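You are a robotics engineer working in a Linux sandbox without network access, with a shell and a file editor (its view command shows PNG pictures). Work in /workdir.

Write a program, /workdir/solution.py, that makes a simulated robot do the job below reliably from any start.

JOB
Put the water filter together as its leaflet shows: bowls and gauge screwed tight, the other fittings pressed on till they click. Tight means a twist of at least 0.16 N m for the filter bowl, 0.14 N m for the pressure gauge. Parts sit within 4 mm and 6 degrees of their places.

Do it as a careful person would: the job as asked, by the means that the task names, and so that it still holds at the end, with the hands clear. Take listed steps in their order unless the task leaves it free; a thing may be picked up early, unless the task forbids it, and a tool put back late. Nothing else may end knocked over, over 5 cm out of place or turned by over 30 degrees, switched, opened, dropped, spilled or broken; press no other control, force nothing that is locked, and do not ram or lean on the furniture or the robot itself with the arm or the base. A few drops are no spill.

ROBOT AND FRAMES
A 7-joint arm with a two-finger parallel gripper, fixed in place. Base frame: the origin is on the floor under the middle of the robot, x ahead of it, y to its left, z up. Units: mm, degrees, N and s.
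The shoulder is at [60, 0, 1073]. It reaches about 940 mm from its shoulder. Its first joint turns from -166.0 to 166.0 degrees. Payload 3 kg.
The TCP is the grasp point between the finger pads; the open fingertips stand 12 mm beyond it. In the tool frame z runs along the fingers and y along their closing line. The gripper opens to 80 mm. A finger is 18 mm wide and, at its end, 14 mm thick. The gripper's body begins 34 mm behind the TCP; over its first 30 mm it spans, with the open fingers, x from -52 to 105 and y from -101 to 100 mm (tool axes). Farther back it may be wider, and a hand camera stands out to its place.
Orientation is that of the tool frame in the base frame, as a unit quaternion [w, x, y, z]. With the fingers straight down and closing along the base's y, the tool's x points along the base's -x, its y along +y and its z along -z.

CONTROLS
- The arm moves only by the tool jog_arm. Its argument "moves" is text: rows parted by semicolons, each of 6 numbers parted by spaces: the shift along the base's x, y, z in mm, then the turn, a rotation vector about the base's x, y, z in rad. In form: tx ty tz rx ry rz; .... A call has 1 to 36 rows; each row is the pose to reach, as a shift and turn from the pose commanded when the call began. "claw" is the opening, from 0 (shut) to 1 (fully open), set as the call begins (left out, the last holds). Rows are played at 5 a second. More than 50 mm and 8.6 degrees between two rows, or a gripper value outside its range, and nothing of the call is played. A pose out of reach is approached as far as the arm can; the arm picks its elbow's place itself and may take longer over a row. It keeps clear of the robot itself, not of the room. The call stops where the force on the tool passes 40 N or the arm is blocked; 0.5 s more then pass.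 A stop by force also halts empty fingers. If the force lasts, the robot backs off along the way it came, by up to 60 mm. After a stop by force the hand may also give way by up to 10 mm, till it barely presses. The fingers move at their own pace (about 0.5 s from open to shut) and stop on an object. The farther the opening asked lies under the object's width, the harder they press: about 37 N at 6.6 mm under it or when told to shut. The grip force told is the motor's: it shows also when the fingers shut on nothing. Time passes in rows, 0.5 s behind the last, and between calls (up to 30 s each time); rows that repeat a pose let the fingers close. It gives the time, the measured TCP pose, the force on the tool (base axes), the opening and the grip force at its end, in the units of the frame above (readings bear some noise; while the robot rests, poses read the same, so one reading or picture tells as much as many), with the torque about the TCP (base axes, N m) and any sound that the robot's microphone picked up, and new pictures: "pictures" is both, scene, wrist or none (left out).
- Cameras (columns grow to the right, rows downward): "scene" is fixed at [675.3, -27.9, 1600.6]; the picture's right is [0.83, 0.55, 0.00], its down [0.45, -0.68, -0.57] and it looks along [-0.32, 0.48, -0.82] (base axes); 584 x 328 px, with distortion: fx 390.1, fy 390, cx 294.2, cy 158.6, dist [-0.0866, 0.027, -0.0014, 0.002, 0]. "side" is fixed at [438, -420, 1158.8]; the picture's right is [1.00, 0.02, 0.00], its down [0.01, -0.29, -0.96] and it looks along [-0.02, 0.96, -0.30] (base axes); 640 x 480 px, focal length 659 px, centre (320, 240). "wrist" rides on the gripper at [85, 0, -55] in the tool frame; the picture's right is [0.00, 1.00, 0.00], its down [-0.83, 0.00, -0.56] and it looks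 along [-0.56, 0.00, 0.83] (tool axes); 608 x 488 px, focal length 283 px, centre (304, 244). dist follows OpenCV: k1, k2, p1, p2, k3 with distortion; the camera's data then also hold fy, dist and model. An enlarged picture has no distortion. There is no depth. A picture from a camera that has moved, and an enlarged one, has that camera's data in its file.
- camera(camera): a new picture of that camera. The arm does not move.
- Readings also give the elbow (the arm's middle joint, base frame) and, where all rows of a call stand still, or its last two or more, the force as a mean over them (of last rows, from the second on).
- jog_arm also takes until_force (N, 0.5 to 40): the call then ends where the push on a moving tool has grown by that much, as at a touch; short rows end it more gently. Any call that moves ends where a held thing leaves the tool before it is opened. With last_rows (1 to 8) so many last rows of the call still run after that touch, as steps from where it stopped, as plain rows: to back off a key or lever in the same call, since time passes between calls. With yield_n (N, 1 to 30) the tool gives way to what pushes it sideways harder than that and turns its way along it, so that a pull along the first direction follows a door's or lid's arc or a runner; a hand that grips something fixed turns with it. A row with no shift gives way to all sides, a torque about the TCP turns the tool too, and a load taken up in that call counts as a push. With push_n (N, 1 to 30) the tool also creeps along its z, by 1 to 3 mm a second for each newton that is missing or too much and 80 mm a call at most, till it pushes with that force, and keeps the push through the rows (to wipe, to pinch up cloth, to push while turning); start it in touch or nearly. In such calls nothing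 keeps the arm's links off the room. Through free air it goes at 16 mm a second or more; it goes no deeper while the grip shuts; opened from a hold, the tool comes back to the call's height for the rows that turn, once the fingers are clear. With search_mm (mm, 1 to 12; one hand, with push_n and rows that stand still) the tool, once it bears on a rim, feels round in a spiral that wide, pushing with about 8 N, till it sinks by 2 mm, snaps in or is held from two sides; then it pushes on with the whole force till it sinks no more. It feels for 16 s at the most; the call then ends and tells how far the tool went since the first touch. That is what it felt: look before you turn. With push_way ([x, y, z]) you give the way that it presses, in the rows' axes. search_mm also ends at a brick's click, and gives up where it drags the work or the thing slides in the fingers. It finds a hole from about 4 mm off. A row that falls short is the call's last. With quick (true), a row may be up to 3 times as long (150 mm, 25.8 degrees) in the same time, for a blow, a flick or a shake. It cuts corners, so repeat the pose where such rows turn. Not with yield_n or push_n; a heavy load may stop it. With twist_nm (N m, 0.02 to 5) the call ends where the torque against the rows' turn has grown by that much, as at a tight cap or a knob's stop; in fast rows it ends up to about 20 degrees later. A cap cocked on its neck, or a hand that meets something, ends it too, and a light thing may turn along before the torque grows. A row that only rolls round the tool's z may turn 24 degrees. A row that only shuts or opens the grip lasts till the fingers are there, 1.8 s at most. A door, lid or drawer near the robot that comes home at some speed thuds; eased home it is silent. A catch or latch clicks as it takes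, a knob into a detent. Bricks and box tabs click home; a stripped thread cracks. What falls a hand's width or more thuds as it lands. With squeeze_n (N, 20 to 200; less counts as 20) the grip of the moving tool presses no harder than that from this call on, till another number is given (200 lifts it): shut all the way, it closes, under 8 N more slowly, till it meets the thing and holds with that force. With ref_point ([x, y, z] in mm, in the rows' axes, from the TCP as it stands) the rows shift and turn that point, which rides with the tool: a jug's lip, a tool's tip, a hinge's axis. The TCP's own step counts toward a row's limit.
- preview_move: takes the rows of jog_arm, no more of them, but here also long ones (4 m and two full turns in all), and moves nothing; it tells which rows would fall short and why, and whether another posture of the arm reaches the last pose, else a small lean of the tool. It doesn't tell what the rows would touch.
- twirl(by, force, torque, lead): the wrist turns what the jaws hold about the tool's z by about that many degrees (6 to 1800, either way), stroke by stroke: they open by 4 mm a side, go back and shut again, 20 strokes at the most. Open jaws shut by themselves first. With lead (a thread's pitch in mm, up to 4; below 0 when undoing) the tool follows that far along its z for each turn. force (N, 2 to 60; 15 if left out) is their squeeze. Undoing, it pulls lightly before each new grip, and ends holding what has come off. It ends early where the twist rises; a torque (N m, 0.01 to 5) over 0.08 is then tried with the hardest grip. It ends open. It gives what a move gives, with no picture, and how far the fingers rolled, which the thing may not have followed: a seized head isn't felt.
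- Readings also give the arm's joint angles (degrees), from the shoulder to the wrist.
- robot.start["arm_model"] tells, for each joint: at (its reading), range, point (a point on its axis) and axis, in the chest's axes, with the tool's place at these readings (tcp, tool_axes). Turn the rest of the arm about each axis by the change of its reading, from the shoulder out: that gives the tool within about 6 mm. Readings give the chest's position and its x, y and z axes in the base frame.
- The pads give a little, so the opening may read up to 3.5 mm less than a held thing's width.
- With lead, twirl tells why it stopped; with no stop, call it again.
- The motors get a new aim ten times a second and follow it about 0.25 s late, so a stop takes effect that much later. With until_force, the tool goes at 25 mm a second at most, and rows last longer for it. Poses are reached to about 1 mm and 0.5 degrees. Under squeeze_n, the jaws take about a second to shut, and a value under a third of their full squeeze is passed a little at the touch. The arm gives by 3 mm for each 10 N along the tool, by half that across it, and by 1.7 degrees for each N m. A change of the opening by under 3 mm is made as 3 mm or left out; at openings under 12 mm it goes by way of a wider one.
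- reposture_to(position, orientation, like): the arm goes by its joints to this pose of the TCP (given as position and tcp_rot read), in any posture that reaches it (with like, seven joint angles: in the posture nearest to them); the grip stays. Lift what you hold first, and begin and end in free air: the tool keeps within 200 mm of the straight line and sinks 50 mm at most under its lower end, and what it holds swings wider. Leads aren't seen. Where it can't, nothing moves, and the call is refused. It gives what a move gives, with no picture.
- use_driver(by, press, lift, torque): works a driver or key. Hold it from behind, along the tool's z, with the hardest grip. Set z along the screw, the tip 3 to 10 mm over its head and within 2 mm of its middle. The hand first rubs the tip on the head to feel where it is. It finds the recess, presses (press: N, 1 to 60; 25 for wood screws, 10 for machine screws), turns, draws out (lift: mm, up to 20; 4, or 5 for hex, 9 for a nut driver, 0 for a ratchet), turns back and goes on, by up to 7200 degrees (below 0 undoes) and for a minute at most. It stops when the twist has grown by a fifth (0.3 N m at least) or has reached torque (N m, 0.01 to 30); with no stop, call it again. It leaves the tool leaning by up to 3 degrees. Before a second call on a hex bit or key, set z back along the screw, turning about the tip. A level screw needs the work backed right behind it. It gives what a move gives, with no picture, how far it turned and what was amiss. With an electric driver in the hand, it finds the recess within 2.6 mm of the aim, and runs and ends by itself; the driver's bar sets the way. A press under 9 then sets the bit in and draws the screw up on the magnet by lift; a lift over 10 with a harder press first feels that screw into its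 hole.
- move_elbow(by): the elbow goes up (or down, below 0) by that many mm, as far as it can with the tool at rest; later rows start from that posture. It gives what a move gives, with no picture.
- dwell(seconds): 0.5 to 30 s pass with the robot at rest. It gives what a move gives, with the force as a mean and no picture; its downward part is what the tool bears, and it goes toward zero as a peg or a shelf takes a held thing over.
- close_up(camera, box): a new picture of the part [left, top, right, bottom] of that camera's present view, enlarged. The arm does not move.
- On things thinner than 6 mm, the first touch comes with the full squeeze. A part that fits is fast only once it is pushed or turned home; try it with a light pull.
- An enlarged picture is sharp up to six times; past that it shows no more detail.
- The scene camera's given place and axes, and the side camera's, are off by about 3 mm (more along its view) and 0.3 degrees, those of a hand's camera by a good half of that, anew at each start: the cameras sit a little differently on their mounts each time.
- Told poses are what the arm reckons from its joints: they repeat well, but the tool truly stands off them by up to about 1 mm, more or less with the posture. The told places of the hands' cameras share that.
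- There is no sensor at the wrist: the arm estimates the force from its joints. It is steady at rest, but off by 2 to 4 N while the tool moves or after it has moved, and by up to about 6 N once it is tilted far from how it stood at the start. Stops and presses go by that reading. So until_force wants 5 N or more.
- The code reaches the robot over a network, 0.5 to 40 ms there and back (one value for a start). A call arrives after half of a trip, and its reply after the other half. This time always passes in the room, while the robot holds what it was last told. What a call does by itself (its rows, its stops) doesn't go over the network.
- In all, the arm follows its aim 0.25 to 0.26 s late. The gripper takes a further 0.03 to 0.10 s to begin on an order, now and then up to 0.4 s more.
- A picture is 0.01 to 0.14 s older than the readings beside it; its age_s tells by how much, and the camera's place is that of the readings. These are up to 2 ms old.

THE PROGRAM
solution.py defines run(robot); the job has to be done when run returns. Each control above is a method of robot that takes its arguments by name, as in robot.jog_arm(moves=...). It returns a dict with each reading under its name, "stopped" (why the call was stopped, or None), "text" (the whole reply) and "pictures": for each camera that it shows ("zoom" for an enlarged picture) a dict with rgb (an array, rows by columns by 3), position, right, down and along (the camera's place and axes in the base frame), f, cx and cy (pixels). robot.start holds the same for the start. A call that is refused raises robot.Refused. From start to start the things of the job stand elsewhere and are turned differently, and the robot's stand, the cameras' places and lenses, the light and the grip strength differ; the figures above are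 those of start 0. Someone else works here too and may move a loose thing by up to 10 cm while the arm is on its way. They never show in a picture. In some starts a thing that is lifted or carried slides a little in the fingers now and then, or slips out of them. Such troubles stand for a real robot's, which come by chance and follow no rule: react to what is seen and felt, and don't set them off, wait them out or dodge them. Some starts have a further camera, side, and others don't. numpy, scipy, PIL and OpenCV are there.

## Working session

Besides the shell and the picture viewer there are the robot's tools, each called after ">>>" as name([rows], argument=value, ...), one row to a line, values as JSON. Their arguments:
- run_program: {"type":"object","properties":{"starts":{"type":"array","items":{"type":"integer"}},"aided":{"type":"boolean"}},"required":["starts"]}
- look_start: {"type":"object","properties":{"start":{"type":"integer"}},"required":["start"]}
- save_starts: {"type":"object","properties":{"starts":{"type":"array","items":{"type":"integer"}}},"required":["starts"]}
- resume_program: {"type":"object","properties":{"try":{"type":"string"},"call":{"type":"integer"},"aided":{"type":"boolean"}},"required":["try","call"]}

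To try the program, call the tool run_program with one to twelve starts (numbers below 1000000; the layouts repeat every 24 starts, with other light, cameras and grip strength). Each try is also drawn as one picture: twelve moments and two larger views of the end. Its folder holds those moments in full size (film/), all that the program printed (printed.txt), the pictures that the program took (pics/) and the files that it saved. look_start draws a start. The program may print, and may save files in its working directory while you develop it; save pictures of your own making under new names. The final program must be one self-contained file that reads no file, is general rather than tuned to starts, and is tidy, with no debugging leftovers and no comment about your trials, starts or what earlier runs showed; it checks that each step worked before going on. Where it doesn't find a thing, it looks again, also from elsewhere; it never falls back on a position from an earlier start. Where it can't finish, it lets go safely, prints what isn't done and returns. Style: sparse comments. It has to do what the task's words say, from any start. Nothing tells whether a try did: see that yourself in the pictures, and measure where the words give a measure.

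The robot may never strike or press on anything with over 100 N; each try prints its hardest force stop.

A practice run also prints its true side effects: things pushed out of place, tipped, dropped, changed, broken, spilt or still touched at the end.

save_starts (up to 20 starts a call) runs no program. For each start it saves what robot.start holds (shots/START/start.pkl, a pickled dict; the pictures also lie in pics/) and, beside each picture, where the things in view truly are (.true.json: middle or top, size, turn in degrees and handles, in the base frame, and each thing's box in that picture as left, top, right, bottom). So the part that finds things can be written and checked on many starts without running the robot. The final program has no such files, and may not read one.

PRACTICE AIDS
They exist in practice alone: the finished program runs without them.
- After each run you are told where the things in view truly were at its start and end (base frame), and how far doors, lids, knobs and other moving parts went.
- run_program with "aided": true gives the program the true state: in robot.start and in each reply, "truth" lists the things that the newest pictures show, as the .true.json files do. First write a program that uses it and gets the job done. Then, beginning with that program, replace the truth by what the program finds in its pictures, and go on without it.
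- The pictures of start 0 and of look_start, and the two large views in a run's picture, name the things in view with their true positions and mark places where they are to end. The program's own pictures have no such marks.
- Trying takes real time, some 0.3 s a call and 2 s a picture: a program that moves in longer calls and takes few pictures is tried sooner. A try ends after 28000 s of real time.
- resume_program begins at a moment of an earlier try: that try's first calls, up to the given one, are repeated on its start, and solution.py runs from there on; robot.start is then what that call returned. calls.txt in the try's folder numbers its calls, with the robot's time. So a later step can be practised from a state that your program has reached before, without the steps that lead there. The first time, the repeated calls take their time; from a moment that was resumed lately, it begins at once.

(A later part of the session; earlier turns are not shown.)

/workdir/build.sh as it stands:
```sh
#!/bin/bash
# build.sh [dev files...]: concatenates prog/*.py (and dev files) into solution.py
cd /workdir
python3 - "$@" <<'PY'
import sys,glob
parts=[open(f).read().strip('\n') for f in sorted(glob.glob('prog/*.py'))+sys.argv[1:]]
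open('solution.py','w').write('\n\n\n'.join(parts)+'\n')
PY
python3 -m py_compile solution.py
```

```bash
cd /workdir && cat dev/log.py ps.py pv2.py st.py lg.sh lk.py resume.py inc.py; ls runs tmp/worlds
```

```text
import pickle, time, sys, traceback
np.set_printoptions(precision=1, suppress=True, linewidth=200)
ALL = [BASE, LEAFLET, HOLDER, *LIDS, *PARTS]
LOG, NCALL, JOB, STATES, LOOKS, RESUME = open("log.txt", "w"), [0], [None], [], [], None
def log(*a): print(*a, file=LOG, flush=True)
def kidx(k): return 0 if k.name == "filter base" else ALL.index(k)
def snapshot(job):
    w, m = job.world, job.held
    return dict(call=NCALL[0], things=[(kidx(t.kind), t.pose.copy(), SEATS.index(t.seat) if t.seat else None, t.turned) for t in w.things],
        done=[SEATS.index(s) for s in w.done], ground=w.ground, offset=job.hand.offset, gain=job.hand.gain, search_at=job.search_at, troubles=job.troubles,
        arm=job.hand.arm.__dict__, held=m and (w.things.index(m.thing) if m.thing in w.things else None, SEATS.index(m.seat) if m.seat else None, m.goal, m.rest, m.source, m.target, m.grasp, m.thing.kind.grips.index(m.grip), m.cost))
def restore(job, s):
    w = job.world
    w.things = [Thing(ALL[k], T, None if i is None else SEATS[i], turned) for k, T, i, turned in s["things"]]
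    w.done = [SEATS[i] for i in s["done"]]; w.ground = s["ground"]
    w.base = next((t for t in w.things if t.kind is BASE), None)
    if w.base: w.base.kind = assembly(w.done)
    job.hand.offset, job.hand.gain, job.search_at, job.troubles = s["offset"], s["gain"], s["search_at"], s["troubles"]
    if s["held"] and s["held"][0] is not None:
        i, seat, goal, rest, source, target, grasp, g, cost = s["held"]; t = w.things[i]
        job.held = Move(t, None if seat is None else SEATS[seat], goal, rest, source, target, grasp, t.kind.grips[g], cost)
CENTRE = {"filter base": (0,0,40), "seal": (0,0,6), "filter bowl": (0,0,66), "spout": (29.75,0,73), "inlet elbow": (7,0,16)}
def versus(thing):
    truth = JOB[0].hand.reading.get("truth") or []
    c = apply(thing.pose, CENTRE.get(thing.kind.name, thing.kind.middle))
    ts = [t for t in truth if thing.kind.name in t["name"]]
    if not ts: return ""
    t = min(ts, key=lambda t: norm(c - t["centre"]))
    return f"err {c - t['centre']} tilt {angle(thing.pose[:3,2], Z):.1f}/{t['tilt']} yaw {heading(thing.pose[:2,0]):.1f}/{t['yaw']}"
def wrap(cls, name, before=None, after=None):
    f = getattr(cls, name)
    def g(self, *a, **k):
        x = before(self, *a, **k) if before else None
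        r = f(self, *a, **k)
        if after: after(self, r, x, *a, **k)
        return r
    setattr(cls, name, g)
def after_call(h, r, x, control, **k):
    NCALL[0] += 1; d = h.reading
    opts = {a: (round(b, 2) if isinstance(b, float) else b) for a, b in k.items() if a not in ("moves", "push_way", "box")}
    extra = [l for l in d["text"].splitlines() if "heard" in l or "felt" in l or "search" in l]
    log(f"    #{NCALL[0]} t{d['time']} n{k.get('moves', '').count(';') + 1} {opts} p{d['position']} F{d['ft_force']} Tz{d['wrist_torque'][2]} w{d['width']} q3 {d['joint angles'][2]}", (r or "")[:110], *extra)
wrap(Hand, "call", after=after_call)
def after_look(h, view, x, box=None):
    if not box:
        d = dict(view.__dict__); d.pop("fingers"); d["rgb"] = np.uint8(np.clip(view.rgb, 0, 255)); d["opening"] = h.width
        pickle.dump(dict(view=d, state=snapshot(JOB[0]), truth=h.reading.get("truth")), open(f"look{NCALL[0]:04d}.pkl", "wb"))
wrap(Hand, "look", after=after_look)
def after_follow(w, r, T, thing, views):
    s = judge(thing.kind, thing.pose, views, w.solids([thing]))
    if r is False or len(views) == 1: log(f"  follow {thing.kind.name} {r} score {s[0]:.2f} share {s[2]:.2f} moved {thing.pose[:3,3] - T[:3,3]} {apart(T, thing.pose)[1]:.1f}", versus(thing))
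wrap(World, "follow", lambda w, thing, views: thing.pose, after_follow)
def after_sight(job, r, grasp, views):
    m = job.held; c = shift(*m.thing.kind.middle); d = inv(m.grasp) @ c; e = inv(grasp) @ c
    log("  in hand:", versus(m.thing)) if m.grasp is grasp else log(f"  in hand: SLID {d[:3,3] - e[:3,3]} turned {np.degrees(rotvec(d[:3,:3] @ e[:3,:3].T))}", versus(m.thing))
wrap(Job, "see_hold", lambda job, views: job.held.grasp, after_sight)
def lean_of(T): return int(angle(-T[:3, 2], Z))
def before_take(job, m): log(f"take {m.thing.kind.name} at {m.thing.middle} -> {m.goal} cost {m.cost:.1f} lean {lean_of(m.source @ m.grasp)},{lean_of(m.target @ m.grasp)} grip {m.thing.kind.grips.index(m.grip)}")
wrap(Job, "take", before_take)
wrap(Job, "screw", lambda job, t: log("screw", t.kind.name), lambda job, r, x, t: log(f"  screwed {t.turned:.0f}"))
wrap(Job, "deliver", lambda job: log("deliver", job.held.thing.kind.name, job.held.goal))
wrap(Job, "survey", lambda job: log("survey"), lambda job, r, x: log("  missing", [k.name for k in PARTS if job.world.wanted(k) > 0], "leaflets", len(job.world.of(LEAFLET))))
wrap(Job, "recover", lambda job: log("TROUBLE", sys.exc_info()[1]))
def before_advance(job):
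    STATES.append(snapshot(job)); pickle.dump(STATES, open("states.pkl", "wb")); log(f"[{len(STATES) - 1}] call {NCALL[0]} cpu {time.process_time():.0f}")
wrap(Job, "advance", before_advance)
_init = Job.__init__
def init(job, robot):
    JOB[0] = job
    if RESUME is None: return _init(job, robot)
    s = pickle.loads(RESUME); NCALL[0] = s["call"]
    def arm_init(a, start): a.__dict__.update(s["arm"])
    Arm.__init__ = arm_init; Hand.calibrate = lambda h: True
    robot.start["pictures"] = {"scene": dict(position=[0, 0, 2000], along=[0, 0, -1])}
    _init(job, robot); restore(job, s)
Job.__init__ = init

_fit = fit
def fit(kind, T, views, others, reach, spread=RESTING, frame=None):
    R = _fit(kind, T, views, others, reach, spread, frame)
    if spread in (IN_HAND, LOOSELY_IN_HAND, ON_SEAT):
        s = judge(kind, R, views, others); d = inv(frame) @ R @ inv(T) @ frame
        log(f"  fit {'seat' if spread is ON_SEAT else 'hand'} {kind.name} score {s[0]:.2f} share {s[2]:.2f} by {d[:3,3]} {np.degrees(rotvec(d[:3,:3]))}", versus(Thing(kind, R)) if spread is ON_SEAT else "")
    return R
exec(open('/workdir/wv.py').read().split("if __name__")[0])
arm=Arm(L('shots/0/start.pkl'))
def world_of(s):
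    w=World(arm); w.things=[Thing(kind_of(n,c),T) for n,c,T in L(f'tmp/worlds/{s}.pkl')]; w.base=w.of(BASE)[0]
    w.ground=cv2.convexHull(np.float32([t.pose[:2,3] if t.kind is LEAFLET else t.middle[:2] for t in w.things]))
    return w
def lean(T): return int(angle(-T[:3,2],Z))
SH={SEAL:'s',SEDIMENT:'W',CARBON:'K',CERAMIC:'O',BOWL:'B',GAUGE:'G',KNOB:'kn',CAP:'cap',ELBOW:'E',SPOUT:'sp'}
def simulate(w,stop=None):
    out=[]
    for it in range(40):
        if not w.open_seats(): return ' '.join(out)+f' OK{it}'
        m=w.next_move()
        if m is None: return ' '.join(out)+' STUCK '+str([s.kind.name for s in w.open_seats()])
        o=SH.get(m.thing.kind,'BASE')+{'seat':'','table':'>t','stub':'>p'}[m.goal]
        if m.cost>3 or m.goal!='seat': o+=f'{m.cost:.0f}({lean(m.source@m.grasp)},{lean(m.target@m.grasp)})'
        m.thing.pose=m.rest; m.thing.seat=m.seat if m.goal!='table' else None
        if m.goal=='seat':
            if m.seat.turns:
                r=Planner(arm,m.thing.kind).stroke(m.thing.pose,m.seat.thread,w.relief([m.thing]))
                if r[0]>3: o+=f'/{r[0]:.0f}:{r[2]:.0f}'
            w.finish(m.thing)
        out.append(o)
    return ' '.join(out)+' LOOP'
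if __name__=='__main__':
  for s in map(int,sys.argv[1:]):
    t0=time.time(); o=simulate(world_of(s)); print(s,f'{time.time()-t0:.0f}s',o,flush=True)
exec(open('inc.py').read()); include('ps.py')
src=open('pv.py').read(); exec(src[src.index('COL='):src.index('if __name__==')])
def solids(things): return [s for t in things for s in t.solids]
def why(P,T,relief):
    poses=T@P.kind.symmetries
    tools=(poses[:,None]@P.grasps).reshape(-1,4,4); op=np.tile(P.widths+GAP,len(poses))
    lean, slope = angle(tools[:, :3, 2], -Z), np.abs(90 - angle(tools[:, :3, 1], Z))
    ok=(lean<92)&(slope<20); tools,op,lean=tools[ok],op[ok],lean[ok]
    q,ok=arm.postures(tools); n0=len(ok); tools,op,q,lean=tools[ok],op[ok],q[ok],lean[ok]
    if not len(q): return 'no ik'
    own=Relief(Thing(P.kind,poses[0]).solids)
    tips, body = cloud(tools, finger_skin(op)), cloud(tools, HAND_SKIN)
    joints = arm.forward(q)[1]
    links = np.concatenate([joints[:, 4:5] + share * (joints[:, 3:4] - joints[:, 4:5]) + LINK_SKIN for share in (0, 0.2, 0.4)], 1).transpose(2,0,1)
    T=dict(tipT=tips[2].min(1)>TABLE+1.5,bodyT=body[2].min(1)>TABLE+4,ownT=own.margins(tips)>0,ownB=own.margins(body)>1,links=relief.rise(links)<0,tips=relief.margins(tips)>0,body=relief.margins(body)>2)
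    a=np.ones(len(q),bool); o=f'ik {len(q)}/{n0} lean {lean.min():.0f}-{lean.max():.0f} '
    for k,v in T.items(): a&=v; o+=f'{k} {a.sum()} '
    return o
if __name__=='__main__':
    ims=[]
    for s in map(int,sys.argv[1:]):
        w=world_of(s); ims.append(top(w.things,0.6,str(s)))
        for t in w.of(BOWL):
            P=Planner(arm,BOWL); r=[round(norm(apply(t.pose,(0,0,z))[:2]-[60,0])) for z in (0,132)]
            if max(r)>800: print(s,r,'%.1f %.1f'%(P.ease(t.pose,w.relief([t])),P.ease(t.pose,w.relief(w.of(*PARTS)))),why(P,t.pose,w.relief(w.of(*PARTS))))
    save('top',np.hstack(ims))
exec(open('inc.py').read()); include('lk.py')
def load_state(run,k):
    s=L(glob.glob(f'/workdir/runs/{run}*/states.pkl')[0])[k]
    arm=Arm.__new__(Arm); arm.__dict__.update(s['arm']); w=World(arm)
    w.things=[Thing(ALL[k],T,None if i is None else SEATS[i],tu) for k,T,i,tu in s['things']]; w.done=[SEATS[i] for i in s['done']]; w.ground=s['ground']
    w.base=w.of(BASE)[0]; w.base.kind=assembly(w.done); return w,s
#!/bin/bash
# lg.sh RUN FROM TO [calls]: the log between two states
awk -v a="[$2]" -v b="[$3]" '$1==a{p=1} $1==b{p=0} p' /workdir/runs/$1*/log.txt | if [ -z "$4" ]; then grep -v "^    #"; else cat; fi | sed 's/np.float64//g; s/ -0\. / 0 /g; s/ 0\. / 0 /g; s/  */ /g; s/the commanded.*//; s/the force on the tool changed by as much as was asked/TOUCH/' | cut -c1-160
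# lk.py RUN CALL[:x0,y0,x1,y1] ... : draws the looks with the believed state (after the next snapshot if 'a' suffix)
exec(open('/workdir/wv.py').read().split("if __name__")[0])
ALL = [BASE, LEAFLET, HOLDER, *LIDS, *PARTS]
def load_look(run,call):
    d=L(glob.glob(f'/workdir/runs/{run}*/look{call:04d}.pkl')[0]); s=d['state']; v=mkview(d['view'])
    th=[Thing(ALL[k],T,None if i is None else SEATS[i]) for k,T,i,_ in s['things']]
    for t in th:
        if t.kind is BASE: t.kind=assembly([SEATS[i] for i in s['done']])
    held=None
    if s['held'] and s['held'][0] is not None: held=th[s['held'][0]]; held.pose=v.tool@inv(s['held'][6])
    return v,th,held,d
def looks(run): return sorted(int(f[-8:-4]) for f in glob.glob(f'/workdir/runs/{run}*/look*.pkl'))
if __name__=='__main__':
    ims=[]; cols=int(sys.argv[2])
    for a in sys.argv[3:]:
        c,*box=a.split(':'); v,th,held,d=load_look(sys.argv[1],int(c))
        if box:
            x0,y0,x1,y1=map(int,box[0].split(',')); s=int(box[1]) if len(box)>1 else 2; im=draw(v,th,s)[y0*s:y1*s,x0*s:x1*s]
        else: im=draw(v,th,1)
        ims.append(np.ascontiguousarray(im)); cv2.putText(ims[-1],c,(3,14),0,0.5,(255,255,0),1)
    while len(ims)%cols: ims.append(ims[0]*0)
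    save('lk',np.vstack([np.hstack(ims[i:i+cols]) for i in range(0,len(ims),cols)]))
# resume.py RUN K: writes dev/_resume.py for state K of that run; prints the call number
import sys,pickle,glob
s=pickle.load(open(glob.glob(f'/workdir/runs/{sys.argv[1]}*/states.pkl')[0],'rb'))[int(sys.argv[2])]
open('/workdir/dev/_resume.py','w').write('RESUME = '+repr(pickle.dumps(s))+'\n'); print('call',s['call'])
def include(f): exec(open('/workdir/'+f).read().rsplit('\nif __name__',1)[0],globals())
runs:
003_start0
004_start1
005_start0
006_start0
007_start0
007_start2
008_start0
008_start14
008_start17
009_start0
010_start24
010_start25
010_start26
010_start27
010_start28
010_start29
010_start30
010_start31
010_start32
010_start33
010_start34
010_start35
011_start27
012_start27
013_start27
014_start27
015_start27
016_start32
017_start36
018_start37
018_start38
018_start39
018_start40
018_start41
018_start42
018_start43
018_start44
018_start45
018_start46
018_start47
019_start0
020_start0
021_start0
021_start3
021_start5

tmp/worlds:
0.pkl
1.pkl
10.pkl
11.pkl
12.pkl
13.pkl
14.pkl
15.pkl
16.pkl
17.pkl
18.pkl
19.pkl
2.pkl
20.pkl
21.pkl
22.pkl
23.pkl
3.pkl
4.pkl
5.pkl
6.pkl
7.pkl
8.pkl
9.pkl
```

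```bash
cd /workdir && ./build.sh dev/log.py
```

```text
(no output)
```

>>> run_program(starts=[49,51,52,54,55,56,57,58,59,60], aided=true)

```text
start 49: the program ran to its end; ended at 1093 s after 488 calls; force stops 0; side effects: none; picture: runs/022_start49/film.png
truly, at the start (base frame, mm): filter base middle [692.0, 75.0, 770.0], turned -95.0 degrees; cartridge seal middle [479.0, 76.0, 736.0], turned 45.0 degrees; sediment cartridge middle [523.0, 202.0, 777.0], turned -62.0 degrees; cartridge seal middle [456.0, -3.0, 736.0], turned 44.0 degrees; carbon cartridge middle [864.0, 100.0, 777.0], turned -23.0 degrees; cartridge seal middle [557.0, 132.0, 736.0], turned -165.0 degrees; ceramic cartridge middle [865.0, 342.0, 777.0], turned 100.0 degrees; filter bowl middle [821.0, -139.0, 758.0], turned 32.0 degrees; filter bowl middle [705.0, -120.0, 796.0], turned 0.0 degrees; filter bowl middle [614.0, -134.0, 758.0], turned 134.0 degrees; inlet elbow middle [687.0, 393.0, 740.0], turned -101.0 degrees; pressure gauge middle [601.0, 334.0, 744.0], turned -41.0 degrees; drain cap middle [641.0, 248.0, 740.0], turned -148.0 degrees; tap knob middle [554.0, 39.0, 742.0], turned 66.0 degrees; filter spout middle [503.0, -109.0, 815.0], turned -102.0 degrees; spout holder middle [504.0, -106.0, 743.0], turned -102.0 degrees
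truly, at the end (base frame, mm): filter base middle [693.0, 82.0, 770.0], turned -101.0 degrees; cartridge seal middle [735.0, 160.0, 784.0], turned 157.0 degrees; sediment cartridge middle [735.0, 161.0, 837.0], turned -130.0 degrees; cartridge seal middle [718.0, 77.0, 784.0], turned 167.0 degrees; carbon cartridge middle [718.0, 77.0, 837.0], turned -138.0 degrees; cartridge seal middle [701.0, -6.0, 784.0], turned -21.0 degrees; ceramic cartridge middle [702.0, -6.0, 837.0], turned -120.0 degrees; filter bowl middle [701.0, -6.0, 828.0], turned -63.0 degrees; filter bowl middle [718.0, 77.0, 828.0], turned -26.0 degrees; filter bowl middle [735.0, 160.0, 828.0], turned -48.0 degrees; inlet elbow middle [670.0, 199.0, 778.0], turned -74.0 degrees; pressure gauge middle [662.0, 141.0, 776.0], turned 143.0 degrees; drain cap middle [651.0, 90.0, 772.0], turned -145.0 degrees; tap knob middle [641.0, 40.0, 774.0], turned -6.0 degrees; filter spout middle [625.0, -40.0, 836.0], turned -102.0 degrees; spout holder middle [505.0, -106.0, 743.0], turned -102.0 degrees
Trouble: the filter base isn't where it was
Trouble: stopped in row 7: the held thing left the tool; the commanded pose is now the measured one
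The filter is put together.

start 51: the program ran to its end; ended at 993 s after 436 calls; force stops 0; side effects: none; picture: runs/022_start51/film.png
truly, at the start (base frame, mm): filter base middle [467.0, 596.0, 770.0], turned -48.0 degrees; cartridge seal middle [353.0, 790.0, 736.0], turned 53.0 degrees; sediment cartridge middle [328.0, 544.0, 777.0], turned -52.0 degrees; cartridge seal middle [298.0, 668.0, 736.0], turned -164.0 degrees; carbon cartridge middle [511.0, 766.0, 777.0], turned -124.0 degrees; cartridge seal middle [292.0, 484.0, 736.0], turned 152.0 degrees; ceramic cartridge middle [239.0, 706.0, 777.0], turned -136.0 degrees; filter bowl middle [699.0, 540.0, 758.0], turned 121.0 degrees; filter bowl middle [666.0, 398.0, 758.0], turned -64.0 degrees; filter bowl middle [604.0, 323.0, 796.0], turned 38.0 degrees; inlet elbow middle [251.0, 598.0, 740.0], turned -63.0 degrees; pressure gauge middle [165.0, 592.0, 744.0], turned 99.0 degrees; drain cap middle [538.0, 418.0, 740.0], turned 50.0 degrees; tap knob middle [354.0, 443.0, 742.0], turned -99.0 degrees; filter spout middle [475.0, 310.0, 815.0], turned -59.0 degrees; spout holder middle [473.0, 313.0, 743.0], turned -59.0 degrees
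truly, at the end (base frame, mm): filter base middle [469.0, 597.0, 770.0], turned -50.0 degrees; cartridge seal middle [543.0, 549.0, 784.0], turned 49.0 degrees; sediment cartridge middle [434.0, 678.0, 837.0], turned 35.0 degrees; cartridge seal middle [488.0, 613.0, 784.0], turned 26.0 degrees; carbon cartridge middle [488.0, 614.0, 837.0], turned 142.0 degrees; cartridge seal middle [434.0, 678.0, 784.0], turned -118.0 degrees; ceramic cartridge middle [543.0, 549.0, 837.0], turned -94.0 degrees; filter bowl middle [543.0, 549.0, 828.0], turned -23.0 degrees; filter bowl middle [433.0, 678.0, 828.0], turned -170.0 degrees; filter bowl middle [488.0, 614.0, 828.0], turned 78.0 degrees; inlet elbow middle [368.0, 656.0, 778.0], turned -76.0 degrees; pressure gauge middle [403.0, 609.0, 776.0], turned 124.0 degrees; drain cap middle [437.0, 570.0, 772.0], turned -61.0 degrees; tap knob middle [470.0, 530.0, 774.0], turned 137.0 degrees; filter spout middle [522.0, 467.0, 836.0], turned -53.0 degrees; spout holder middle [473.0, 313.0, 743.0], turned -59.0 degrees
The filter is put together.

start 52: the program ran to its end; ended at 1182 s after 508 calls; force stops 0; side effects: none; picture: runs/022_start52/film.png
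truly, at the start (base frame, mm): filter base middle [354.0, 573.0, 770.0], turned -45.0 degrees; cartridge seal middle [336.0, 762.0, 736.0], turned 57.0 degrees; sediment cartridge middle [72.0, 584.0, 777.0], turned 58.0 degrees; cartridge seal middle [39.0, 669.0, 736.0], turned -52.0 degrees; carbon cartridge middle [159.0, 775.0, 777.0], turned 80.0 degrees; cartridge seal middle [186.0, 638.0, 736.0], turned 128.0 degrees; ceramic cartridge middle [293.0, 449.0, 777.0], turned -138.0 degrees; filter bowl middle [535.0, 561.0, 758.0], turned -110.0 degrees; filter bowl middle [448.0, 675.0, 758.0], turned 156.0 degrees; filter bowl middle [636.0, 480.0, 758.0], turned 9.0 degrees; inlet elbow middle [206.0, 516.0, 740.0], turned -129.0 degrees; pressure gauge middle [142.0, 699.0, 744.0], turned 3.0 degrees; drain cap middle [385.0, 373.0, 740.0], turned 161.0 degrees; tap knob middle [519.0, 436.0, 742.0], turned -44.0 degrees; filter spout middle [355.0, 303.0, 815.0], turned -47.0 degrees; spout holder middle [353.0, 306.0, 743.0], turned -47.0 degrees
truly, at the end (base frame, mm): filter base middle [354.0, 576.0, 770.0], turned -47.0 degrees; cartridge seal middle [430.0, 531.0, 784.0], turned -49.0 degrees; sediment cartridge middle [315.0, 656.0, 837.0], turned -20.0 degrees; cartridge seal middle [373.0, 594.0, 784.0], turned -159.0 degrees; carbon cartridge middle [373.0, 594.0, 837.0], turned 78.0 degrees; cartridge seal middle [315.0, 656.0, 784.0], turned 97.0 degrees; ceramic cartridge middle [430.0, 531.0, 837.0], turned -106.0 degrees; filter bowl middle [430.0, 531.0, 828.0], turned -4.0 degrees; filter bowl middle [373.0, 593.0, 828.0], turned -7.0 degrees; filter bowl middle [315.0, 656.0, 828.0], turned -10.0 degrees; inlet elbow middle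 [248.0, 629.0, 778.0], turned -46.0 degrees; pressure gauge middle [288.0, 586.0, 776.0], turned 16.0 degrees; drain cap middle [323.0, 547.0, 772.0], turned -22.0 degrees; tap knob middle [358.0, 509.0, 774.0], turned -166.0 degrees; filter spout middle [412.0, 448.0, 836.0], turned -50.0 degrees; spout holder middle [354.0, 307.0, 743.0], turned -48.0 degrees
Trouble: not to be seen: filter bowl
Trouble: no room for the hand at the filter bowl
Trouble: the filter bowl isn't where it was
Trouble: the inlet elbow wasn't caught
The filter is put together.

start 54: the program ran to its end; ended at 844 s after 351 calls; force stops 0; side effects: none; picture: runs/022_start54/film.png
truly, at the start (base frame, mm): filter base middle [495.0, 361.0, 770.0], turned -45.0 degrees; cartridge seal middle [349.0, 154.0, 736.0], turned 124.0 degrees; sediment cartridge middle [534.0, 475.0, 777.0], turned -158.0 degrees; cartridge seal middle [431.0, 674.0, 736.0], turned -121.0 degrees; carbon cartridge middle [464.0, 559.0, 777.0], turned -64.0 degrees; cartridge seal middle [286.0, 278.0, 736.0], turned 14.0 degrees; ceramic cartridge middle [299.0, 346.0, 777.0], turned -132.0 degrees; filter bowl middle [679.0, 242.0, 758.0], turned 148.0 degrees; filter bowl middle [392.0, 288.0, 758.0], turned 123.0 degrees; filter bowl middle [644.0, 105.0, 758.0], turned 89.0 degrees; inlet elbow middle [189.0, 416.0, 740.0], turned -66.0 degrees; pressure gauge middle [385.0, 549.0, 744.0], turned 92.0 degrees; drain cap middle [568.0, 202.0, 740.0], turned -176.0 degrees; tap knob middle [366.0, 479.0, 742.0], turned 134.0 degrees; filter spout middle [485.0, 113.0, 815.0], turned -46.0 degrees; jar lid middle [173.0, 542.0, 738.0], turned 45.0 degrees
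truly, at the end (base frame, mm): filter base middle [496.0, 361.0, 770.0], turned -46.0 degrees; cartridge seal middle [515.0, 379.0, 784.0], turned -43.0 degrees; sediment cartridge middle [456.0, 439.0, 837.0], turned -53.0 degrees; cartridge seal middle [456.0, 439.0, 784.0], turned -30.0 degrees; carbon cartridge middle [515.0, 378.0, 837.0], turned -4.0 degrees; cartridge seal middle [574.0, 318.0, 784.0], turned -95.0 degrees; ceramic cartridge middle [574.0, 318.0, 837.0], turned 106.0 degrees; filter bowl middle [456.0, 440.0, 828.0], turned -35.0 degrees; filter bowl middle [574.0, 318.0, 828.0], turned -34.0 degrees; filter bowl middle [515.0, 379.0, 828.0], turned -5.0 degrees; inlet elbow middle [189.0, 416.0, 740.0], turned -66.0 degrees; pressure gauge middle [382.0, 458.0, 745.0], turned -140.0 degrees; drain cap middle [568.0, 202.0, 740.0], turned -176.0 degrees; tap knob middle [317.0, 393.0, 742.0], turned -159.0 degrees; filter spout middle [485.0, 113.0, 815.0], turned -46.0 degrees; spout holder middle [483.0, 116.0, 743.0], turned -46.0 degrees
Trouble: the filter bowl isn't where it was
Trouble: stopped in row 8: the held thing left the tool; the commanded pose is now the measured one
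Trouble: no way to take the pressure gauge
Trouble: no way to take the pressure gauge
Trouble: no way to take the pressure gauge
Trouble: no way to take the pressure gauge
Trouble: no way to take the pressure gauge
Trouble: no way to take the pressure gauge
Trouble: no way to take the pressure gauge
Not done: pressure gauge, tap knob, drain cap, inlet elbow, spout

start 55: the program ran to its end; ended at 1378 s after 586 calls; force stops 0; side effects: none; picture: runs/022_start55/film.png
truly, at the start (base frame, mm): filter base middle [495.0, 502.0, 770.0], turned -45.0 degrees; cartridge seal middle [550.0, 626.0, 736.0], turned 116.0 degrees; sediment cartridge middle [300.0, 655.0, 777.0], turned 177.0 degrees; cartridge seal middle [448.0, 306.0, 736.0], turned 37.0 degrees; carbon cartridge middle [295.0, 554.0, 777.0], turned -23.0 degrees; cartridge seal middle [413.0, 746.0, 736.0], turned -48.0 degrees; ceramic cartridge middle [226.0, 455.0, 777.0], turned 108.0 degrees; filter bowl middle [739.0, 412.0, 758.0], turned 125.0 degrees; filter bowl middle [677.0, 320.0, 758.0], turned -174.0 degrees; filter bowl middle [596.0, 240.0, 758.0], turned 131.0 degrees; inlet elbow middle [400.0, 391.0, 740.0], turned 38.0 degrees; pressure gauge middle [405.0, 683.0, 744.0], turned 66.0 degrees; drain cap middle [330.0, 440.0, 740.0], turned 99.0 degrees; tap knob middle [626.0, 542.0, 742.0], turned -144.0 degrees; filter spout middle [496.0, 195.0, 815.0], turned -54.0 degrees; spout holder middle [494.0, 197.0, 743.0], turned -54.0 degrees
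truly, at the end (base frame, mm): filter base middle [496.0, 504.0, 770.0], turned -46.0 degrees; cartridge seal middle [456.0, 582.0, 784.0], turned 55.0 degrees; sediment cartridge middle [455.0, 582.0, 837.0], turned -139.0 degrees; cartridge seal middle [574.0, 462.0, 784.0], turned 129.0 degrees; carbon cartridge middle [515.0, 522.0, 837.0], turned -8.0 degrees; cartridge seal middle [514.0, 522.0, 784.0], turned -124.0 degrees; ceramic cartridge middle [574.0, 462.0, 837.0], turned 125.0 degrees; filter bowl middle [574.0, 461.0, 828.0], turned -14.0 degrees; filter bowl middle [455.0, 583.0, 828.0], turned 0.0 degrees; filter bowl middle [515.0, 522.0, 828.0], turned -15.0 degrees; inlet elbow middle [389.0, 554.0, 778.0], turned -45.0 degrees; pressure gauge middle [430.0, 512.0, 776.0], turned 111.0 degrees; drain cap middle [466.0, 474.0, 772.0], turned -8.0 degrees; tap knob middle [497.0, 702.0, 745.0], turned -148.0 degrees; filter spout middle [496.0, 195.0, 815.0], turned -54.0 degrees
Trouble: stopped in row 4: the held thing left the tool; the commanded pose is now the measured one
Trouble: stopped in row 10: the held thing left the tool; the commanded pose is now the measured one
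Trouble: the arm fell short
Trouble: the arm fell short
Trouble: the arm fell short
Trouble: the inlet elbow wasn't caught
Trouble: no way to take the tap knob
Trouble: no way to take the tap knob
Trouble: no way to take the tap knob
Trouble: no way to take the tap knob
Trouble: no way to take the tap knob
Trouble: no way to take the tap knob
Trouble: no way to take the tap knob
Trouble: no way to take the tap knob
Not done: tap knob, spout

start 56: the program ran to its end; ended at 1312 s after 557 calls; force stops 0; side effects: none; picture: runs/022_start56/film.png
truly, at the start (base frame, mm): filter base middle [495.0, 431.0, 770.0], turned -45.0 degrees; cartridge seal middle [347.0, 325.0, 736.0], turned 142.0 degrees; sediment cartridge middle [330.0, 417.0, 777.0], turned 13.0 degrees; cartridge seal middle [546.0, 605.0, 736.0], turned -145.0 degrees; carbon cartridge middle [575.0, 537.0, 777.0], turned 173.0 degrees; cartridge seal middle [671.0, 328.0, 736.0], turned 155.0 degrees; ceramic cartridge middle [235.0, 425.0, 777.0], turned -48.0 degrees; filter bowl middle [664.0, 450.0, 758.0], turned 107.0 degrees; filter bowl middle [410.0, 267.0, 758.0], turned -172.0 degrees; filter bowl middle [601.0, 238.0, 758.0], turned 21.0 degrees; inlet elbow middle [350.0, 521.0, 740.0], turned 71.0 degrees; pressure gauge middle [214.0, 497.0, 744.0], turned 61.0 degrees; drain cap middle [172.0, 416.0, 740.0], turned -100.0 degrees; tap knob middle [263.0, 313.0, 742.0], turned 111.0 degrees; filter spout middle [489.0, 169.0, 815.0], turned -45.0 degrees; spout holder middle [486.0, 171.0, 743.0], turned -45.0 degrees
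truly, at the end (base frame, mm): filter base middle [490.0, 430.0, 770.0], turned -45.0 degrees; cartridge seal middle [509.0, 449.0, 784.0], turned 143.0 degrees; sediment cartridge middle [448.0, 509.0, 837.0], turned -151.0 degrees; cartridge seal middle [568.0, 389.0, 784.0], turned -143.0 degrees; carbon cartridge middle [508.0, 449.0, 837.0], turned 99.0 degrees; cartridge seal middle [448.0, 509.0, 784.0], turned 50.0 degrees; ceramic cartridge middle [568.0, 389.0, 837.0], turned -59.0 degrees; filter bowl middle [449.0, 509.0, 828.0], turned -103.0 degrees; filter bowl middle [569.0, 389.0, 828.0], turned -149.0 degrees; filter bowl middle [509.0, 449.0, 828.0], turned -15.0 degrees; inlet elbow middle [201.0, 587.0, 740.0], turned -85.0 degrees; pressure gauge middle [424.0, 438.0, 776.0], turned -89.0 degrees; drain cap middle [460.0, 401.0, 772.0], turned 124.0 degrees; tap knob middle [497.0, 364.0, 774.0], turned -54.0 degrees; filter spout middle [489.0, 169.0, 815.0], turned -45.0 degrees
Trouble: stopped in row 4: the held thing left the tool; the commanded pose is now the measured one
Trouble: the filter bowl isn't where it was
Trouble: the filter bowl isn't where it was
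Trouble: the drain cap isn't where it was
Trouble: stopped in row 5: the held thing left the tool; the commanded pose is now the measured one
Trouble: no way to take the inlet elbow
Trouble: no way to take the inlet elbow
Trouble: no way to take the inlet elbow
Trouble: no way to take the inlet elbow
Trouble: no way to take the inlet elbow
Trouble: no way to take the inlet elbow
Trouble: no way to take the inlet elbow
Not done: inlet elbow, spout

start 57: the program crashed; ended at 613 s after 220 calls; force stops 0; side effects: none; picture: runs/022_start57/film.png
truly, at the start (base frame, mm): filter base middle [332.0, 502.0, 770.0], turned -42.0 degrees; cartridge seal middle [294.0, 802.0, 736.0], turned -138.0 degrees; sediment cartridge middle [211.0, 362.0, 777.0], turned 145.0 degrees; cartridge seal middle [229.0, 640.0, 736.0], turned 6.0 degrees; carbon cartridge middle [285.0, 709.0, 777.0], turned 121.0 degrees; cartridge seal middle [351.0, 328.0, 736.0], turned 163.0 degrees; ceramic cartridge middle [179.0, 483.0, 777.0], turned 175.0 degrees; filter bowl middle [575.0, 435.0, 758.0], turned 104.0 degrees; filter bowl middle [381.0, 643.0, 758.0], turned 119.0 degrees; filter bowl middle [463.0, 304.0, 758.0], turned 62.0 degrees; inlet elbow middle [143.0, 392.0, 740.0], turned 145.0 degrees; pressure gauge middle [134.0, 692.0, 744.0], turned 178.0 degrees; drain cap middle [477.0, 545.0, 740.0], turned 89.0 degrees; tap knob middle [128.0, 551.0, 742.0], turned 34.0 degrees; filter spout middle [332.0, 220.0, 815.0], turned -53.0 degrees; spout holder middle [330.0, 223.0, 743.0], turned -53.0 degrees
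truly, at the end (base frame, mm): filter base middle [324.0, 529.0, 770.0], turned -113.0 degrees; cartridge seal middle [316.0, 441.0, 784.0], turned 101.0 degrees; sediment cartridge middle [381.0, 597.0, 837.0], turned -147.0 degrees; cartridge seal middle [348.0, 519.0, 784.0], turned -62.0 degrees; carbon cartridge middle [348.0, 519.0, 837.0], turned -112.0 degrees; cartridge seal middle [381.0, 597.0, 784.0], turned 171.0 degrees; ceramic cartridge middle [315.0, 441.0, 837.0], turned -71.0 degrees; filter bowl middle [348.0, 519.0, 829.0], turned 61.0 degrees; filter bowl middle [435.0, 672.0, 758.0], turned 34.0 degrees; filter bowl middle [439.0, 315.0, 758.0], turned 152.0 degrees; inlet elbow middle [143.0, 392.0, 740.0], turned 145.0 degrees; pressure gauge middle [134.0, 692.0, 744.0], turned 178.0 degrees; drain cap middle [477.0, 545.0, 740.0], turned 89.0 degrees; tap knob middle [128.0, 551.0, 742.0], turned 34.0 degrees; filter spout middle [332.0, 220.0, 815.0], turned -53.0 degrees; water filter leaflet middle [564.0, 720.0, 863.0], turned -46.0 degrees
Trouble: the seal wasn't caught
Trouble: stopped in row 4: the held thing left the tool; the commanded pose is now the measured one
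Trouble: the arm fell short
Trouble: the arm fell short
Trouble: the filter bowl doesn't tighten
Traceback (most recent call last):
  File "solution.py", line 1406, in run
    job.advance()
    ~~~~~~~~~~~^^
  File "solution.py", line 1448, in g
    r = f(self, *a, **k)
  File "solution.py", line 1376, in advance
    self.screw(waiting[0])
    ~~~~~~~~~~^^^^^^^^^^^^
  File "solution.py", line 1448, in g
    r = f(self, *a, **k)
  File "solution.py", line 1354, in screw
    raise Trouble(f"the {thing.kind.name} doesn't tighten")
<run_path>.Trouble: the filter bowl doesn't tighten

During handling of the above exception, another exception occurred:

Traceback (most recent call last):
  File "solution.py", line 1409, in run
    job.recover()
    ~~~~~~~~~~~^^
  File "solution.py", line 1448, in g
    r = f(self, *a, **k)
  File "solution.py", line 1398, in recover
    hand.rise(50)
    ~~~~~~~~~^^^^
  File "solution.py", line 914, in rise
    self.play(paced([self.aim, shift(z=mm) @ self.aim], 20, 7))
    ~~~~~~~~~^^^^^^^^^^^^^^^^^^^^^^^^^^^^^^^^^^^^^^^^^^^^^^^^^^
  File "solution.py", line 910, in play
    raise Trouble(stopped or "the arm fell short")
<run_path>.Trouble: the arm fell short

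start 58: the program ran to its end; ended at 1112 s after 450 calls; force stops 0; side effects: none; picture: runs/022_start58/film.png
truly, at the start (base frame, mm): filter base middle [492.0, 476.0, 770.0], turned 47.0 degrees; cartridge seal middle [322.0, 641.0, 736.0], turned 65.0 degrees; sediment cartridge middle [143.0, 542.0, 777.0], turned -172.0 degrees; cartridge seal middle [480.0, 715.0, 736.0], turned -171.0 degrees; carbon cartridge middle [413.0, 773.0, 777.0], turned 147.0 degrees; cartridge seal middle [504.0, 317.0, 736.0], turned 36.0 degrees; ceramic cartridge middle [337.0, 749.0, 777.0], turned 20.0 degrees; filter bowl middle [758.0, 430.0, 758.0], turned -179.0 degrees; filter bowl middle [637.0, 440.0, 758.0], turned 46.0 degrees; filter bowl middle [613.0, 235.0, 758.0], turned 92.0 degrees; inlet elbow middle [361.0, 579.0, 740.0], turned 180.0 degrees; pressure gauge middle [281.0, 508.0, 744.0], turned -99.0 degrees; drain cap middle [411.0, 223.0, 740.0], turned 115.0 degrees; tap knob middle [663.0, 298.0, 742.0], turned 169.0 degrees; filter spout middle [489.0, 240.0, 815.0], turned -45.0 degrees; jar lid middle [173.0, 683.0, 738.0], turned 45.0 degrees
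truly, at the end (base frame, mm): filter base middle [485.0, 467.0, 770.0], turned 42.0 degrees; cartridge seal middle [404.0, 429.0, 784.0], turned 30.0 degrees; sediment cartridge middle [404.0, 429.0, 837.0], turned -162.0 degrees; cartridge seal middle [467.0, 486.0, 784.0], turned -120.0 degrees; carbon cartridge middle [467.0, 486.0, 837.0], turned 160.0 degrees; cartridge seal middle [530.0, 542.0, 784.0], turned -136.0 degrees; ceramic cartridge middle [530.0, 542.0, 837.0], turned -12.0 degrees; filter bowl middle [530.0, 543.0, 828.0], turned -33.0 degrees; filter bowl middle [404.0, 429.0, 828.0], turned -10.0 degrees; filter bowl middle [467.0, 486.0, 828.0], turned 12.0 degrees; inlet elbow middle [429.0, 365.0, 778.0], turned 11.0 degrees; pressure gauge middle [474.0, 401.0, 776.0], turned 153.0 degrees; drain cap middle [513.0, 435.0, 772.0], turned 170.0 degrees; tap knob middle [551.0, 470.0, 774.0], turned 161.0 degrees; filter spout middle [611.0, 526.0, 836.0], turned 45.0 degrees; water filter leaflet middle [699.0, 706.0, 863.0], turned -45.0 degrees
Trouble: the tap knob wasn't caught
The filter is put together.

start 59: the program crashed; ended at 461 s after 170 calls; force stops 0; side effects: wf bowl0 is still touched; wf seal1 does not stay where it was left; wf seal2 does not stay where it was left; picture: runs/022_start59/film.png
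truly, at the start (base frame, mm): filter base middle [460.0, 537.0, 770.0], turned -45.0 degrees; cartridge seal middle [225.0, 540.0, 736.0], turned -36.0 degrees; sediment cartridge middle [305.0, 634.0, 777.0], turned -77.0 degrees; cartridge seal middle [276.0, 496.0, 736.0], turned 0.0 degrees; carbon cartridge middle [363.0, 791.0, 777.0], turned 83.0 degrees; cartridge seal middle [226.0, 647.0, 736.0], turned -133.0 degrees; ceramic cartridge middle [413.0, 422.0, 777.0], turned 38.0 degrees; filter bowl middle [629.0, 554.0, 758.0], turned 114.0 degrees; filter bowl middle [651.0, 403.0, 758.0], turned 40.0 degrees; filter bowl middle [545.0, 325.0, 758.0], turned 151.0 degrees; inlet elbow middle [420.0, 725.0, 740.0], turned -141.0 degrees; pressure gauge middle [289.0, 383.0, 744.0], turned -107.0 degrees; drain cap middle [382.0, 362.0, 740.0], turned -3.0 degrees; tap knob middle [549.0, 641.0, 742.0], turned -132.0 degrees; filter spout middle [425.0, 253.0, 815.0], turned -45.0 degrees; spout holder middle [423.0, 255.0, 743.0], turned -45.0 degrees
truly, at the end (base frame, mm): filter base middle [459.0, 538.0, 809.0], turned -38.0 degrees; cartridge seal middle [542.0, 506.0, 823.0], turned 0.0 degrees; sediment cartridge middle [408.0, 610.0, 877.0], turned -99.0 degrees; cartridge seal middle [408.0, 612.0, 824.0], turned -39.0 degrees; carbon cartridge middle [475.0, 557.0, 877.0], turned -81.0 degrees; cartridge seal middle [475.0, 558.0, 823.0], turned -81.0 degrees; ceramic cartridge middle [541.0, 504.0, 876.0], turned 75.0 degrees; filter bowl middle [474.0, 557.0, 873.0], turned 94.0 degrees; filter bowl middle [651.0, 403.0, 758.0], turned 40.0 degrees; filter bowl middle [545.0, 325.0, 758.0], turned 151.0 degrees; inlet elbow middle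 [164.0, 658.0, 740.0], turned 59.0 degrees; pressure gauge middle [289.0, 383.0, 744.0], turned -107.0 degrees; drain cap middle [382.0, 362.0, 740.0], turned -3.0 degrees; tap knob middle [590.0, 573.0, 742.0], turned -130.0 degrees; filter spout middle [425.0, 253.0, 815.0], turned -45.0 degrees; water filter leaflet middle [607.0, 815.0, 863.0], turned -43.0 degrees
Trouble: the tap knob isn't where it was
Trouble: the inlet elbow met something
Trouble: the arm fell short
Traceback (most recent call last):
  File "solution.py", line 1406, in run
    job.advance()
    ~~~~~~~~~~~^^
  File "solution.py", line 1448, in g
    r = f(self, *a, **k)
  File "solution.py", line 1376, in advance
    self.screw(waiting[0])
    ~~~~~~~~~~^^^^^^^^^^^^
  File "solution.py", line 1448, in g
    r = f(self, *a, **k)
  File "solution.py", line 1357, in screw
    hand.play(helix(np.linspace(gone, 0, int(gone / 7.5) + 2)[1:], thing.turned))
    ~~~~~~~~~^^^^^^^^^^^^^^^^^^^^^^^^^^^^^^^^^^^^^^^^^^^^^^^^^^^^^^^^^^^^^^^^^^^^
  File "solution.py", line 910, in play
    raise Trouble(stopped or "the arm fell short")
<run_path>.Trouble: the arm fell short

During handling of the above exception, another exception occurred:

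Traceback (most recent call last):
  File "solution.py", line 1409, in run
    job.recover()
    ~~~~~~~~~~~^^
  File "solution.py", line 1448, in g
    r = f(self, *a, **k)
  File "solution.py", line 1398, in recover
    hand.rise(50)
    ~~~~~~~~~^^^^
  File "solution.py", line 914, in rise
    self.play(paced([self.aim, shift(z=mm) @ self.aim], 20, 7))
    ~~~~~~~~~^^^^^^^^^^^^^^^^^^^^^^^^^^^^^^^^^^^^^^^^^^^^^^^^^^
  File "solution.py", line 910, in play
    raise Trouble(stopped or "the arm fell short")
<run_path>.Trouble: the arm fell short

start 60: the program ran to its end; ended at 1239 s after 520 calls; force stops 0; side effects: none; picture: runs/022_start60/film.png
truly, at the start (base frame, mm): filter base middle [404.0, 468.0, 770.0], turned -43.0 degrees; cartridge seal middle [254.0, 336.0, 736.0], turned 154.0 degrees; sediment cartridge middle [98.0, 590.0, 777.0], turned 115.0 degrees; cartridge seal middle [302.0, 671.0, 736.0], turned 155.0 degrees; carbon cartridge middle [230.0, 607.0, 777.0], turned -133.0 degrees; cartridge seal middle [180.0, 490.0, 736.0], turned -22.0 degrees; ceramic cartridge middle [501.0, 620.0, 777.0], turned -126.0 degrees; filter bowl middle [673.0, 421.0, 758.0], turned 178.0 degrees; filter bowl middle [552.0, 567.0, 758.0], turned -5.0 degrees; filter bowl middle [535.0, 323.0, 758.0], turned 50.0 degrees; inlet elbow middle [158.0, 646.0, 740.0], turned -46.0 degrees; pressure gauge middle [420.0, 668.0, 744.0], turned 141.0 degrees; drain cap middle [186.0, 403.0, 740.0], turned 90.0 degrees; tap knob middle [255.0, 443.0, 742.0], turned 124.0 degrees; filter spout middle [388.0, 281.0, 815.0], turned -34.0 degrees; jar lid middle [102.0, 683.0, 738.0], turned 45.0 degrees
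truly, at the end (base frame, mm): filter base middle [400.0, 462.0, 770.0], turned -48.0 degrees; cartridge seal middle [418.0, 480.0, 784.0], turned -44.0 degrees; sediment cartridge middle [362.0, 543.0, 837.0], turned -84.0 degrees; cartridge seal middle [362.0, 543.0, 784.0], turned -44.0 degrees; carbon cartridge middle [418.0, 480.0, 837.0], turned 119.0 degrees; cartridge seal middle [475.0, 417.0, 784.0], turned -54.0 degrees; ceramic cartridge middle [476.0, 417.0, 837.0], turned -98.0 degrees; filter bowl middle [419.0, 480.0, 828.0], turned -24.0 degrees; filter bowl middle [476.0, 417.0, 828.0], turned -33.0 degrees; filter bowl middle [362.0, 543.0, 828.0], turned 65.0 degrees; inlet elbow middle [294.0, 517.0, 778.0], turned -47.0 degrees; pressure gauge middle [334.0, 473.0, 776.0], turned -11.0 degrees; drain cap middle [368.0, 434.0, 772.0], turned -25.0 degrees; tap knob middle [403.0, 396.0, 774.0], turned 106.0 degrees; filter spout middle [456.0, 334.0, 836.0], turned -51.0 degrees; spout holder middle [385.0, 284.0, 743.0], turned -35.0 degrees
Trouble: not to be seen: spout
Trouble: stopped in row 18: the held thing left the tool; the commanded pose is now the measured one
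Trouble: stopped in row 15: the held thing left the tool; the commanded pose is now the measured one
Trouble: stopped in row 5: the held thing left the tool; the commanded pose is now the measured one
The filter is put together.
```

```bash
cd /workdir && grep -n "TROUBLE\|SLID" runs/022_start49/log.txt | cut -c1-170; grep -n -A12 "take inlet elbow" runs/022_start49/log.txt | grep -v "    #" | head; ./lg.sh 022_start49 0 100 | grep -A9 "take inlet"
```

```text
226:  in hand: SLID [2.6 0.3 0.9] turned [-0.   1.9 -0.9] err [-0.6  0.3 -0.6] tilt 92.0/90 yaw -91.5/6.0
243:  in hand: SLID [-0.5 -0.1  2.2] turned [ 0.2 -0.8 -0.1] err [-0.2  2.8 -0.1] tilt 0.6/0 yaw 126.0/-46.0
299:TROUBLE the filter base isn't where it was
346:  in hand: SLID [3.6 0.3 1.2] turned [-0.   3.1 -0.1] err [-1.2 -1.9 -0.6] tilt 93.2/90 yaw -93.1/31.0
363:  in hand: SLID [ 0.4 -0.1  3.3] turned [-0.  -1.4  0. ] err [-0.4  2.3 -0.6] tilt 1.2/1 yaw 123.5/-63.0
611:  in hand: SLID [ 2.1 -1.  -0.9] turned [ 1.8 -1.1 -0. ] err [-1.6  1.3  0.6] tilt 92.1/92 yaw -60.1/120.0
627:TROUBLE stopped in row 7: the held thing left the tool; the commanded pose is now the measured one
656:  in hand: SLID [ 0.3 -0.1 -0.3] turned [ 1.4 -0.3 -1.6] err [-1.1  1.  -0.1] tilt 15.2/16 yaw -117.1/63.0
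673:  in hand: SLID [ 1.3 -0.1  2.1] turned [-0.   1.4  0. ] err [ 3.   0.7 -2. ] tilt 1.4/0 yaw 78.7/-74.0
599:take inlet elbow at [685.4 398.4 740. ] -> table cost 13.5 lean 2,2 grip 6
603-  follow inlet elbow True score 0.92 share 0.60 moved [ 0.7 -3.1  0. ] 1.0 err [-0.7  2.5 -0. ] tilt 90.0/91 yaw 79.2/-101.0
606-[36] call 422 cpu 97
607-deliver inlet elbow table
610-  fit hand inlet elbow score 0.90 share 0.47 by [ 2.2 -0.9 -0.8] [ 1.8 -1.1 -0. ] 
611-  in hand: SLID [ 2.1 -1.  -0.9] turned [ 1.8 -1.1 -0. ] err [-1.6  1.3  0.6] tilt 92.1/92 yaw -60.1/120.0
--
616:take inlet elbow at [560.7 316.5 740. ] -> table cost 10.0 lean 30,45 grip 5
621-  follow inlet elbow True score 0.82 share 0.72 moved [1.1 1.8 0. ] 0.8 err [-2.2  3.1 -0. ] tilt 90.0/91 yaw -60.8/119.0
624-[38] call 433 cpu 99
take inlet elbow at [685.4 398.4 740. ] -> table cost 13.5 lean 2,2 grip 6
 follow inlet elbow True score 0.92 share 0.60 moved [ 0.7 -3.1 0 ] 1.0 err [-0.7 2.5 0 ] tilt 90.0/91 yaw 79.2/-101.0
[36] call 422 cpu 97
deliver inlet elbow table
 fit hand inlet elbow score 0.90 share 0.47 by [ 2.2 -0.9 -0.8] [ 1.8 -1.1 0 ] 
 in hand: SLID [ 2.1 -1. -0.9] turned [ 1.8 -1.1 0 ] err [-1.6 1.3 0.6] tilt 92.1/92 yaw -60.1/120.0
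[37] call 427 cpu 97
take inlet elbow at [560.7 316.5 740. ] -> table cost 10.0 lean 30,45 grip 5
 follow inlet elbow True score 0.82 share 0.72 moved [1.1 1.8 0 ] 0.8 err [-2.2 3.1 0 ] tilt 90.0/91 yaw -60.8/119.0
[38] call 433 cpu 99
deliver inlet elbow table
TROUBLE stopped in row 7: the held thing left the tool; 
[39] call 437 cpu 99
survey
 follow filter base True score 0.78 share 0.46 moved [-0.3 3.6 0 ] 0.1 err [-0.7 4.5 0 ] tilt 0.0/0 yaw -101.6/-102.0
 missing [] leaflets 1
[40] call 445 cpu 105
take inlet elbow at [555.3 372.9 740. ] -> table cost 10.0 lean 30,45 grip 2
 follow inlet elbow True score 0.93 share 0.71 moved [ 0.1 -1.9 0 ] 0.4 err [-1.7 3.1 0 ] tilt 90.0/91 yaw 93.3/-87.0
[41] call 450 cpu 107
deliver inlet elbow table
 fit hand inlet elbow score 0.90 share 0.46 by [ 0.4 0 -0.3] [ 1.4 -0.3 -1.6] 
 in hand: SLID [ 0.3 -0.1 -0.3] turned [ 1.4 -0.3 -1.6] err [-1.1 1. -0.1] tilt 15.2/16 yaw -117.1/63.0
[42] call 455 cpu 107
take inlet elbow at [560.7 316.5 746. ] -> seat cost 3.1 lean 22,22 grip 1
 follow inlet elbow True score 0.55 share 0.69 moved [12.8 -1.5 0 ] 9.6 err [-4.5 3.7 0 ] tilt 0.0/0 yaw -129.6/77.0
[43] call 460 cpu 107
deliver inlet elbow seat
 fit hand inlet elbow score 0.82 share 0.40 by [-0.1 -0.1 -2.4] [ 0 1.4 0 ] 
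 in hand: SLID [ 1.3 -0.1 2.1] turned [-0. 1.4 0 ] err [ 3. 0.7 -2. ] tilt 1.4/0 yaw 78.7/-74.0
 follow filter base True score 0.76 share 0.31 moved [-0.1 -3.9 0 ] 0.1 err [-0.4 0.4 0 ] tilt 0.0/0 yaw -101.7/-102.0
 fit hand inlet elbow score 0.82 share 0.42 by [ 0.1 0 0.8] [0. 1.3 0 ] 
 in hand: err [ 3.3 0.8 -2.3] tilt 0.4/1 yaw 78.3/-75.0
 follow filter base True score 0.61 share 0.19 moved [ 0.6 -0.5 0 ] 0.2 err [ 0.2 -0.1 0 ] tilt 0.0/0 yaw -101.9/-102.0
```

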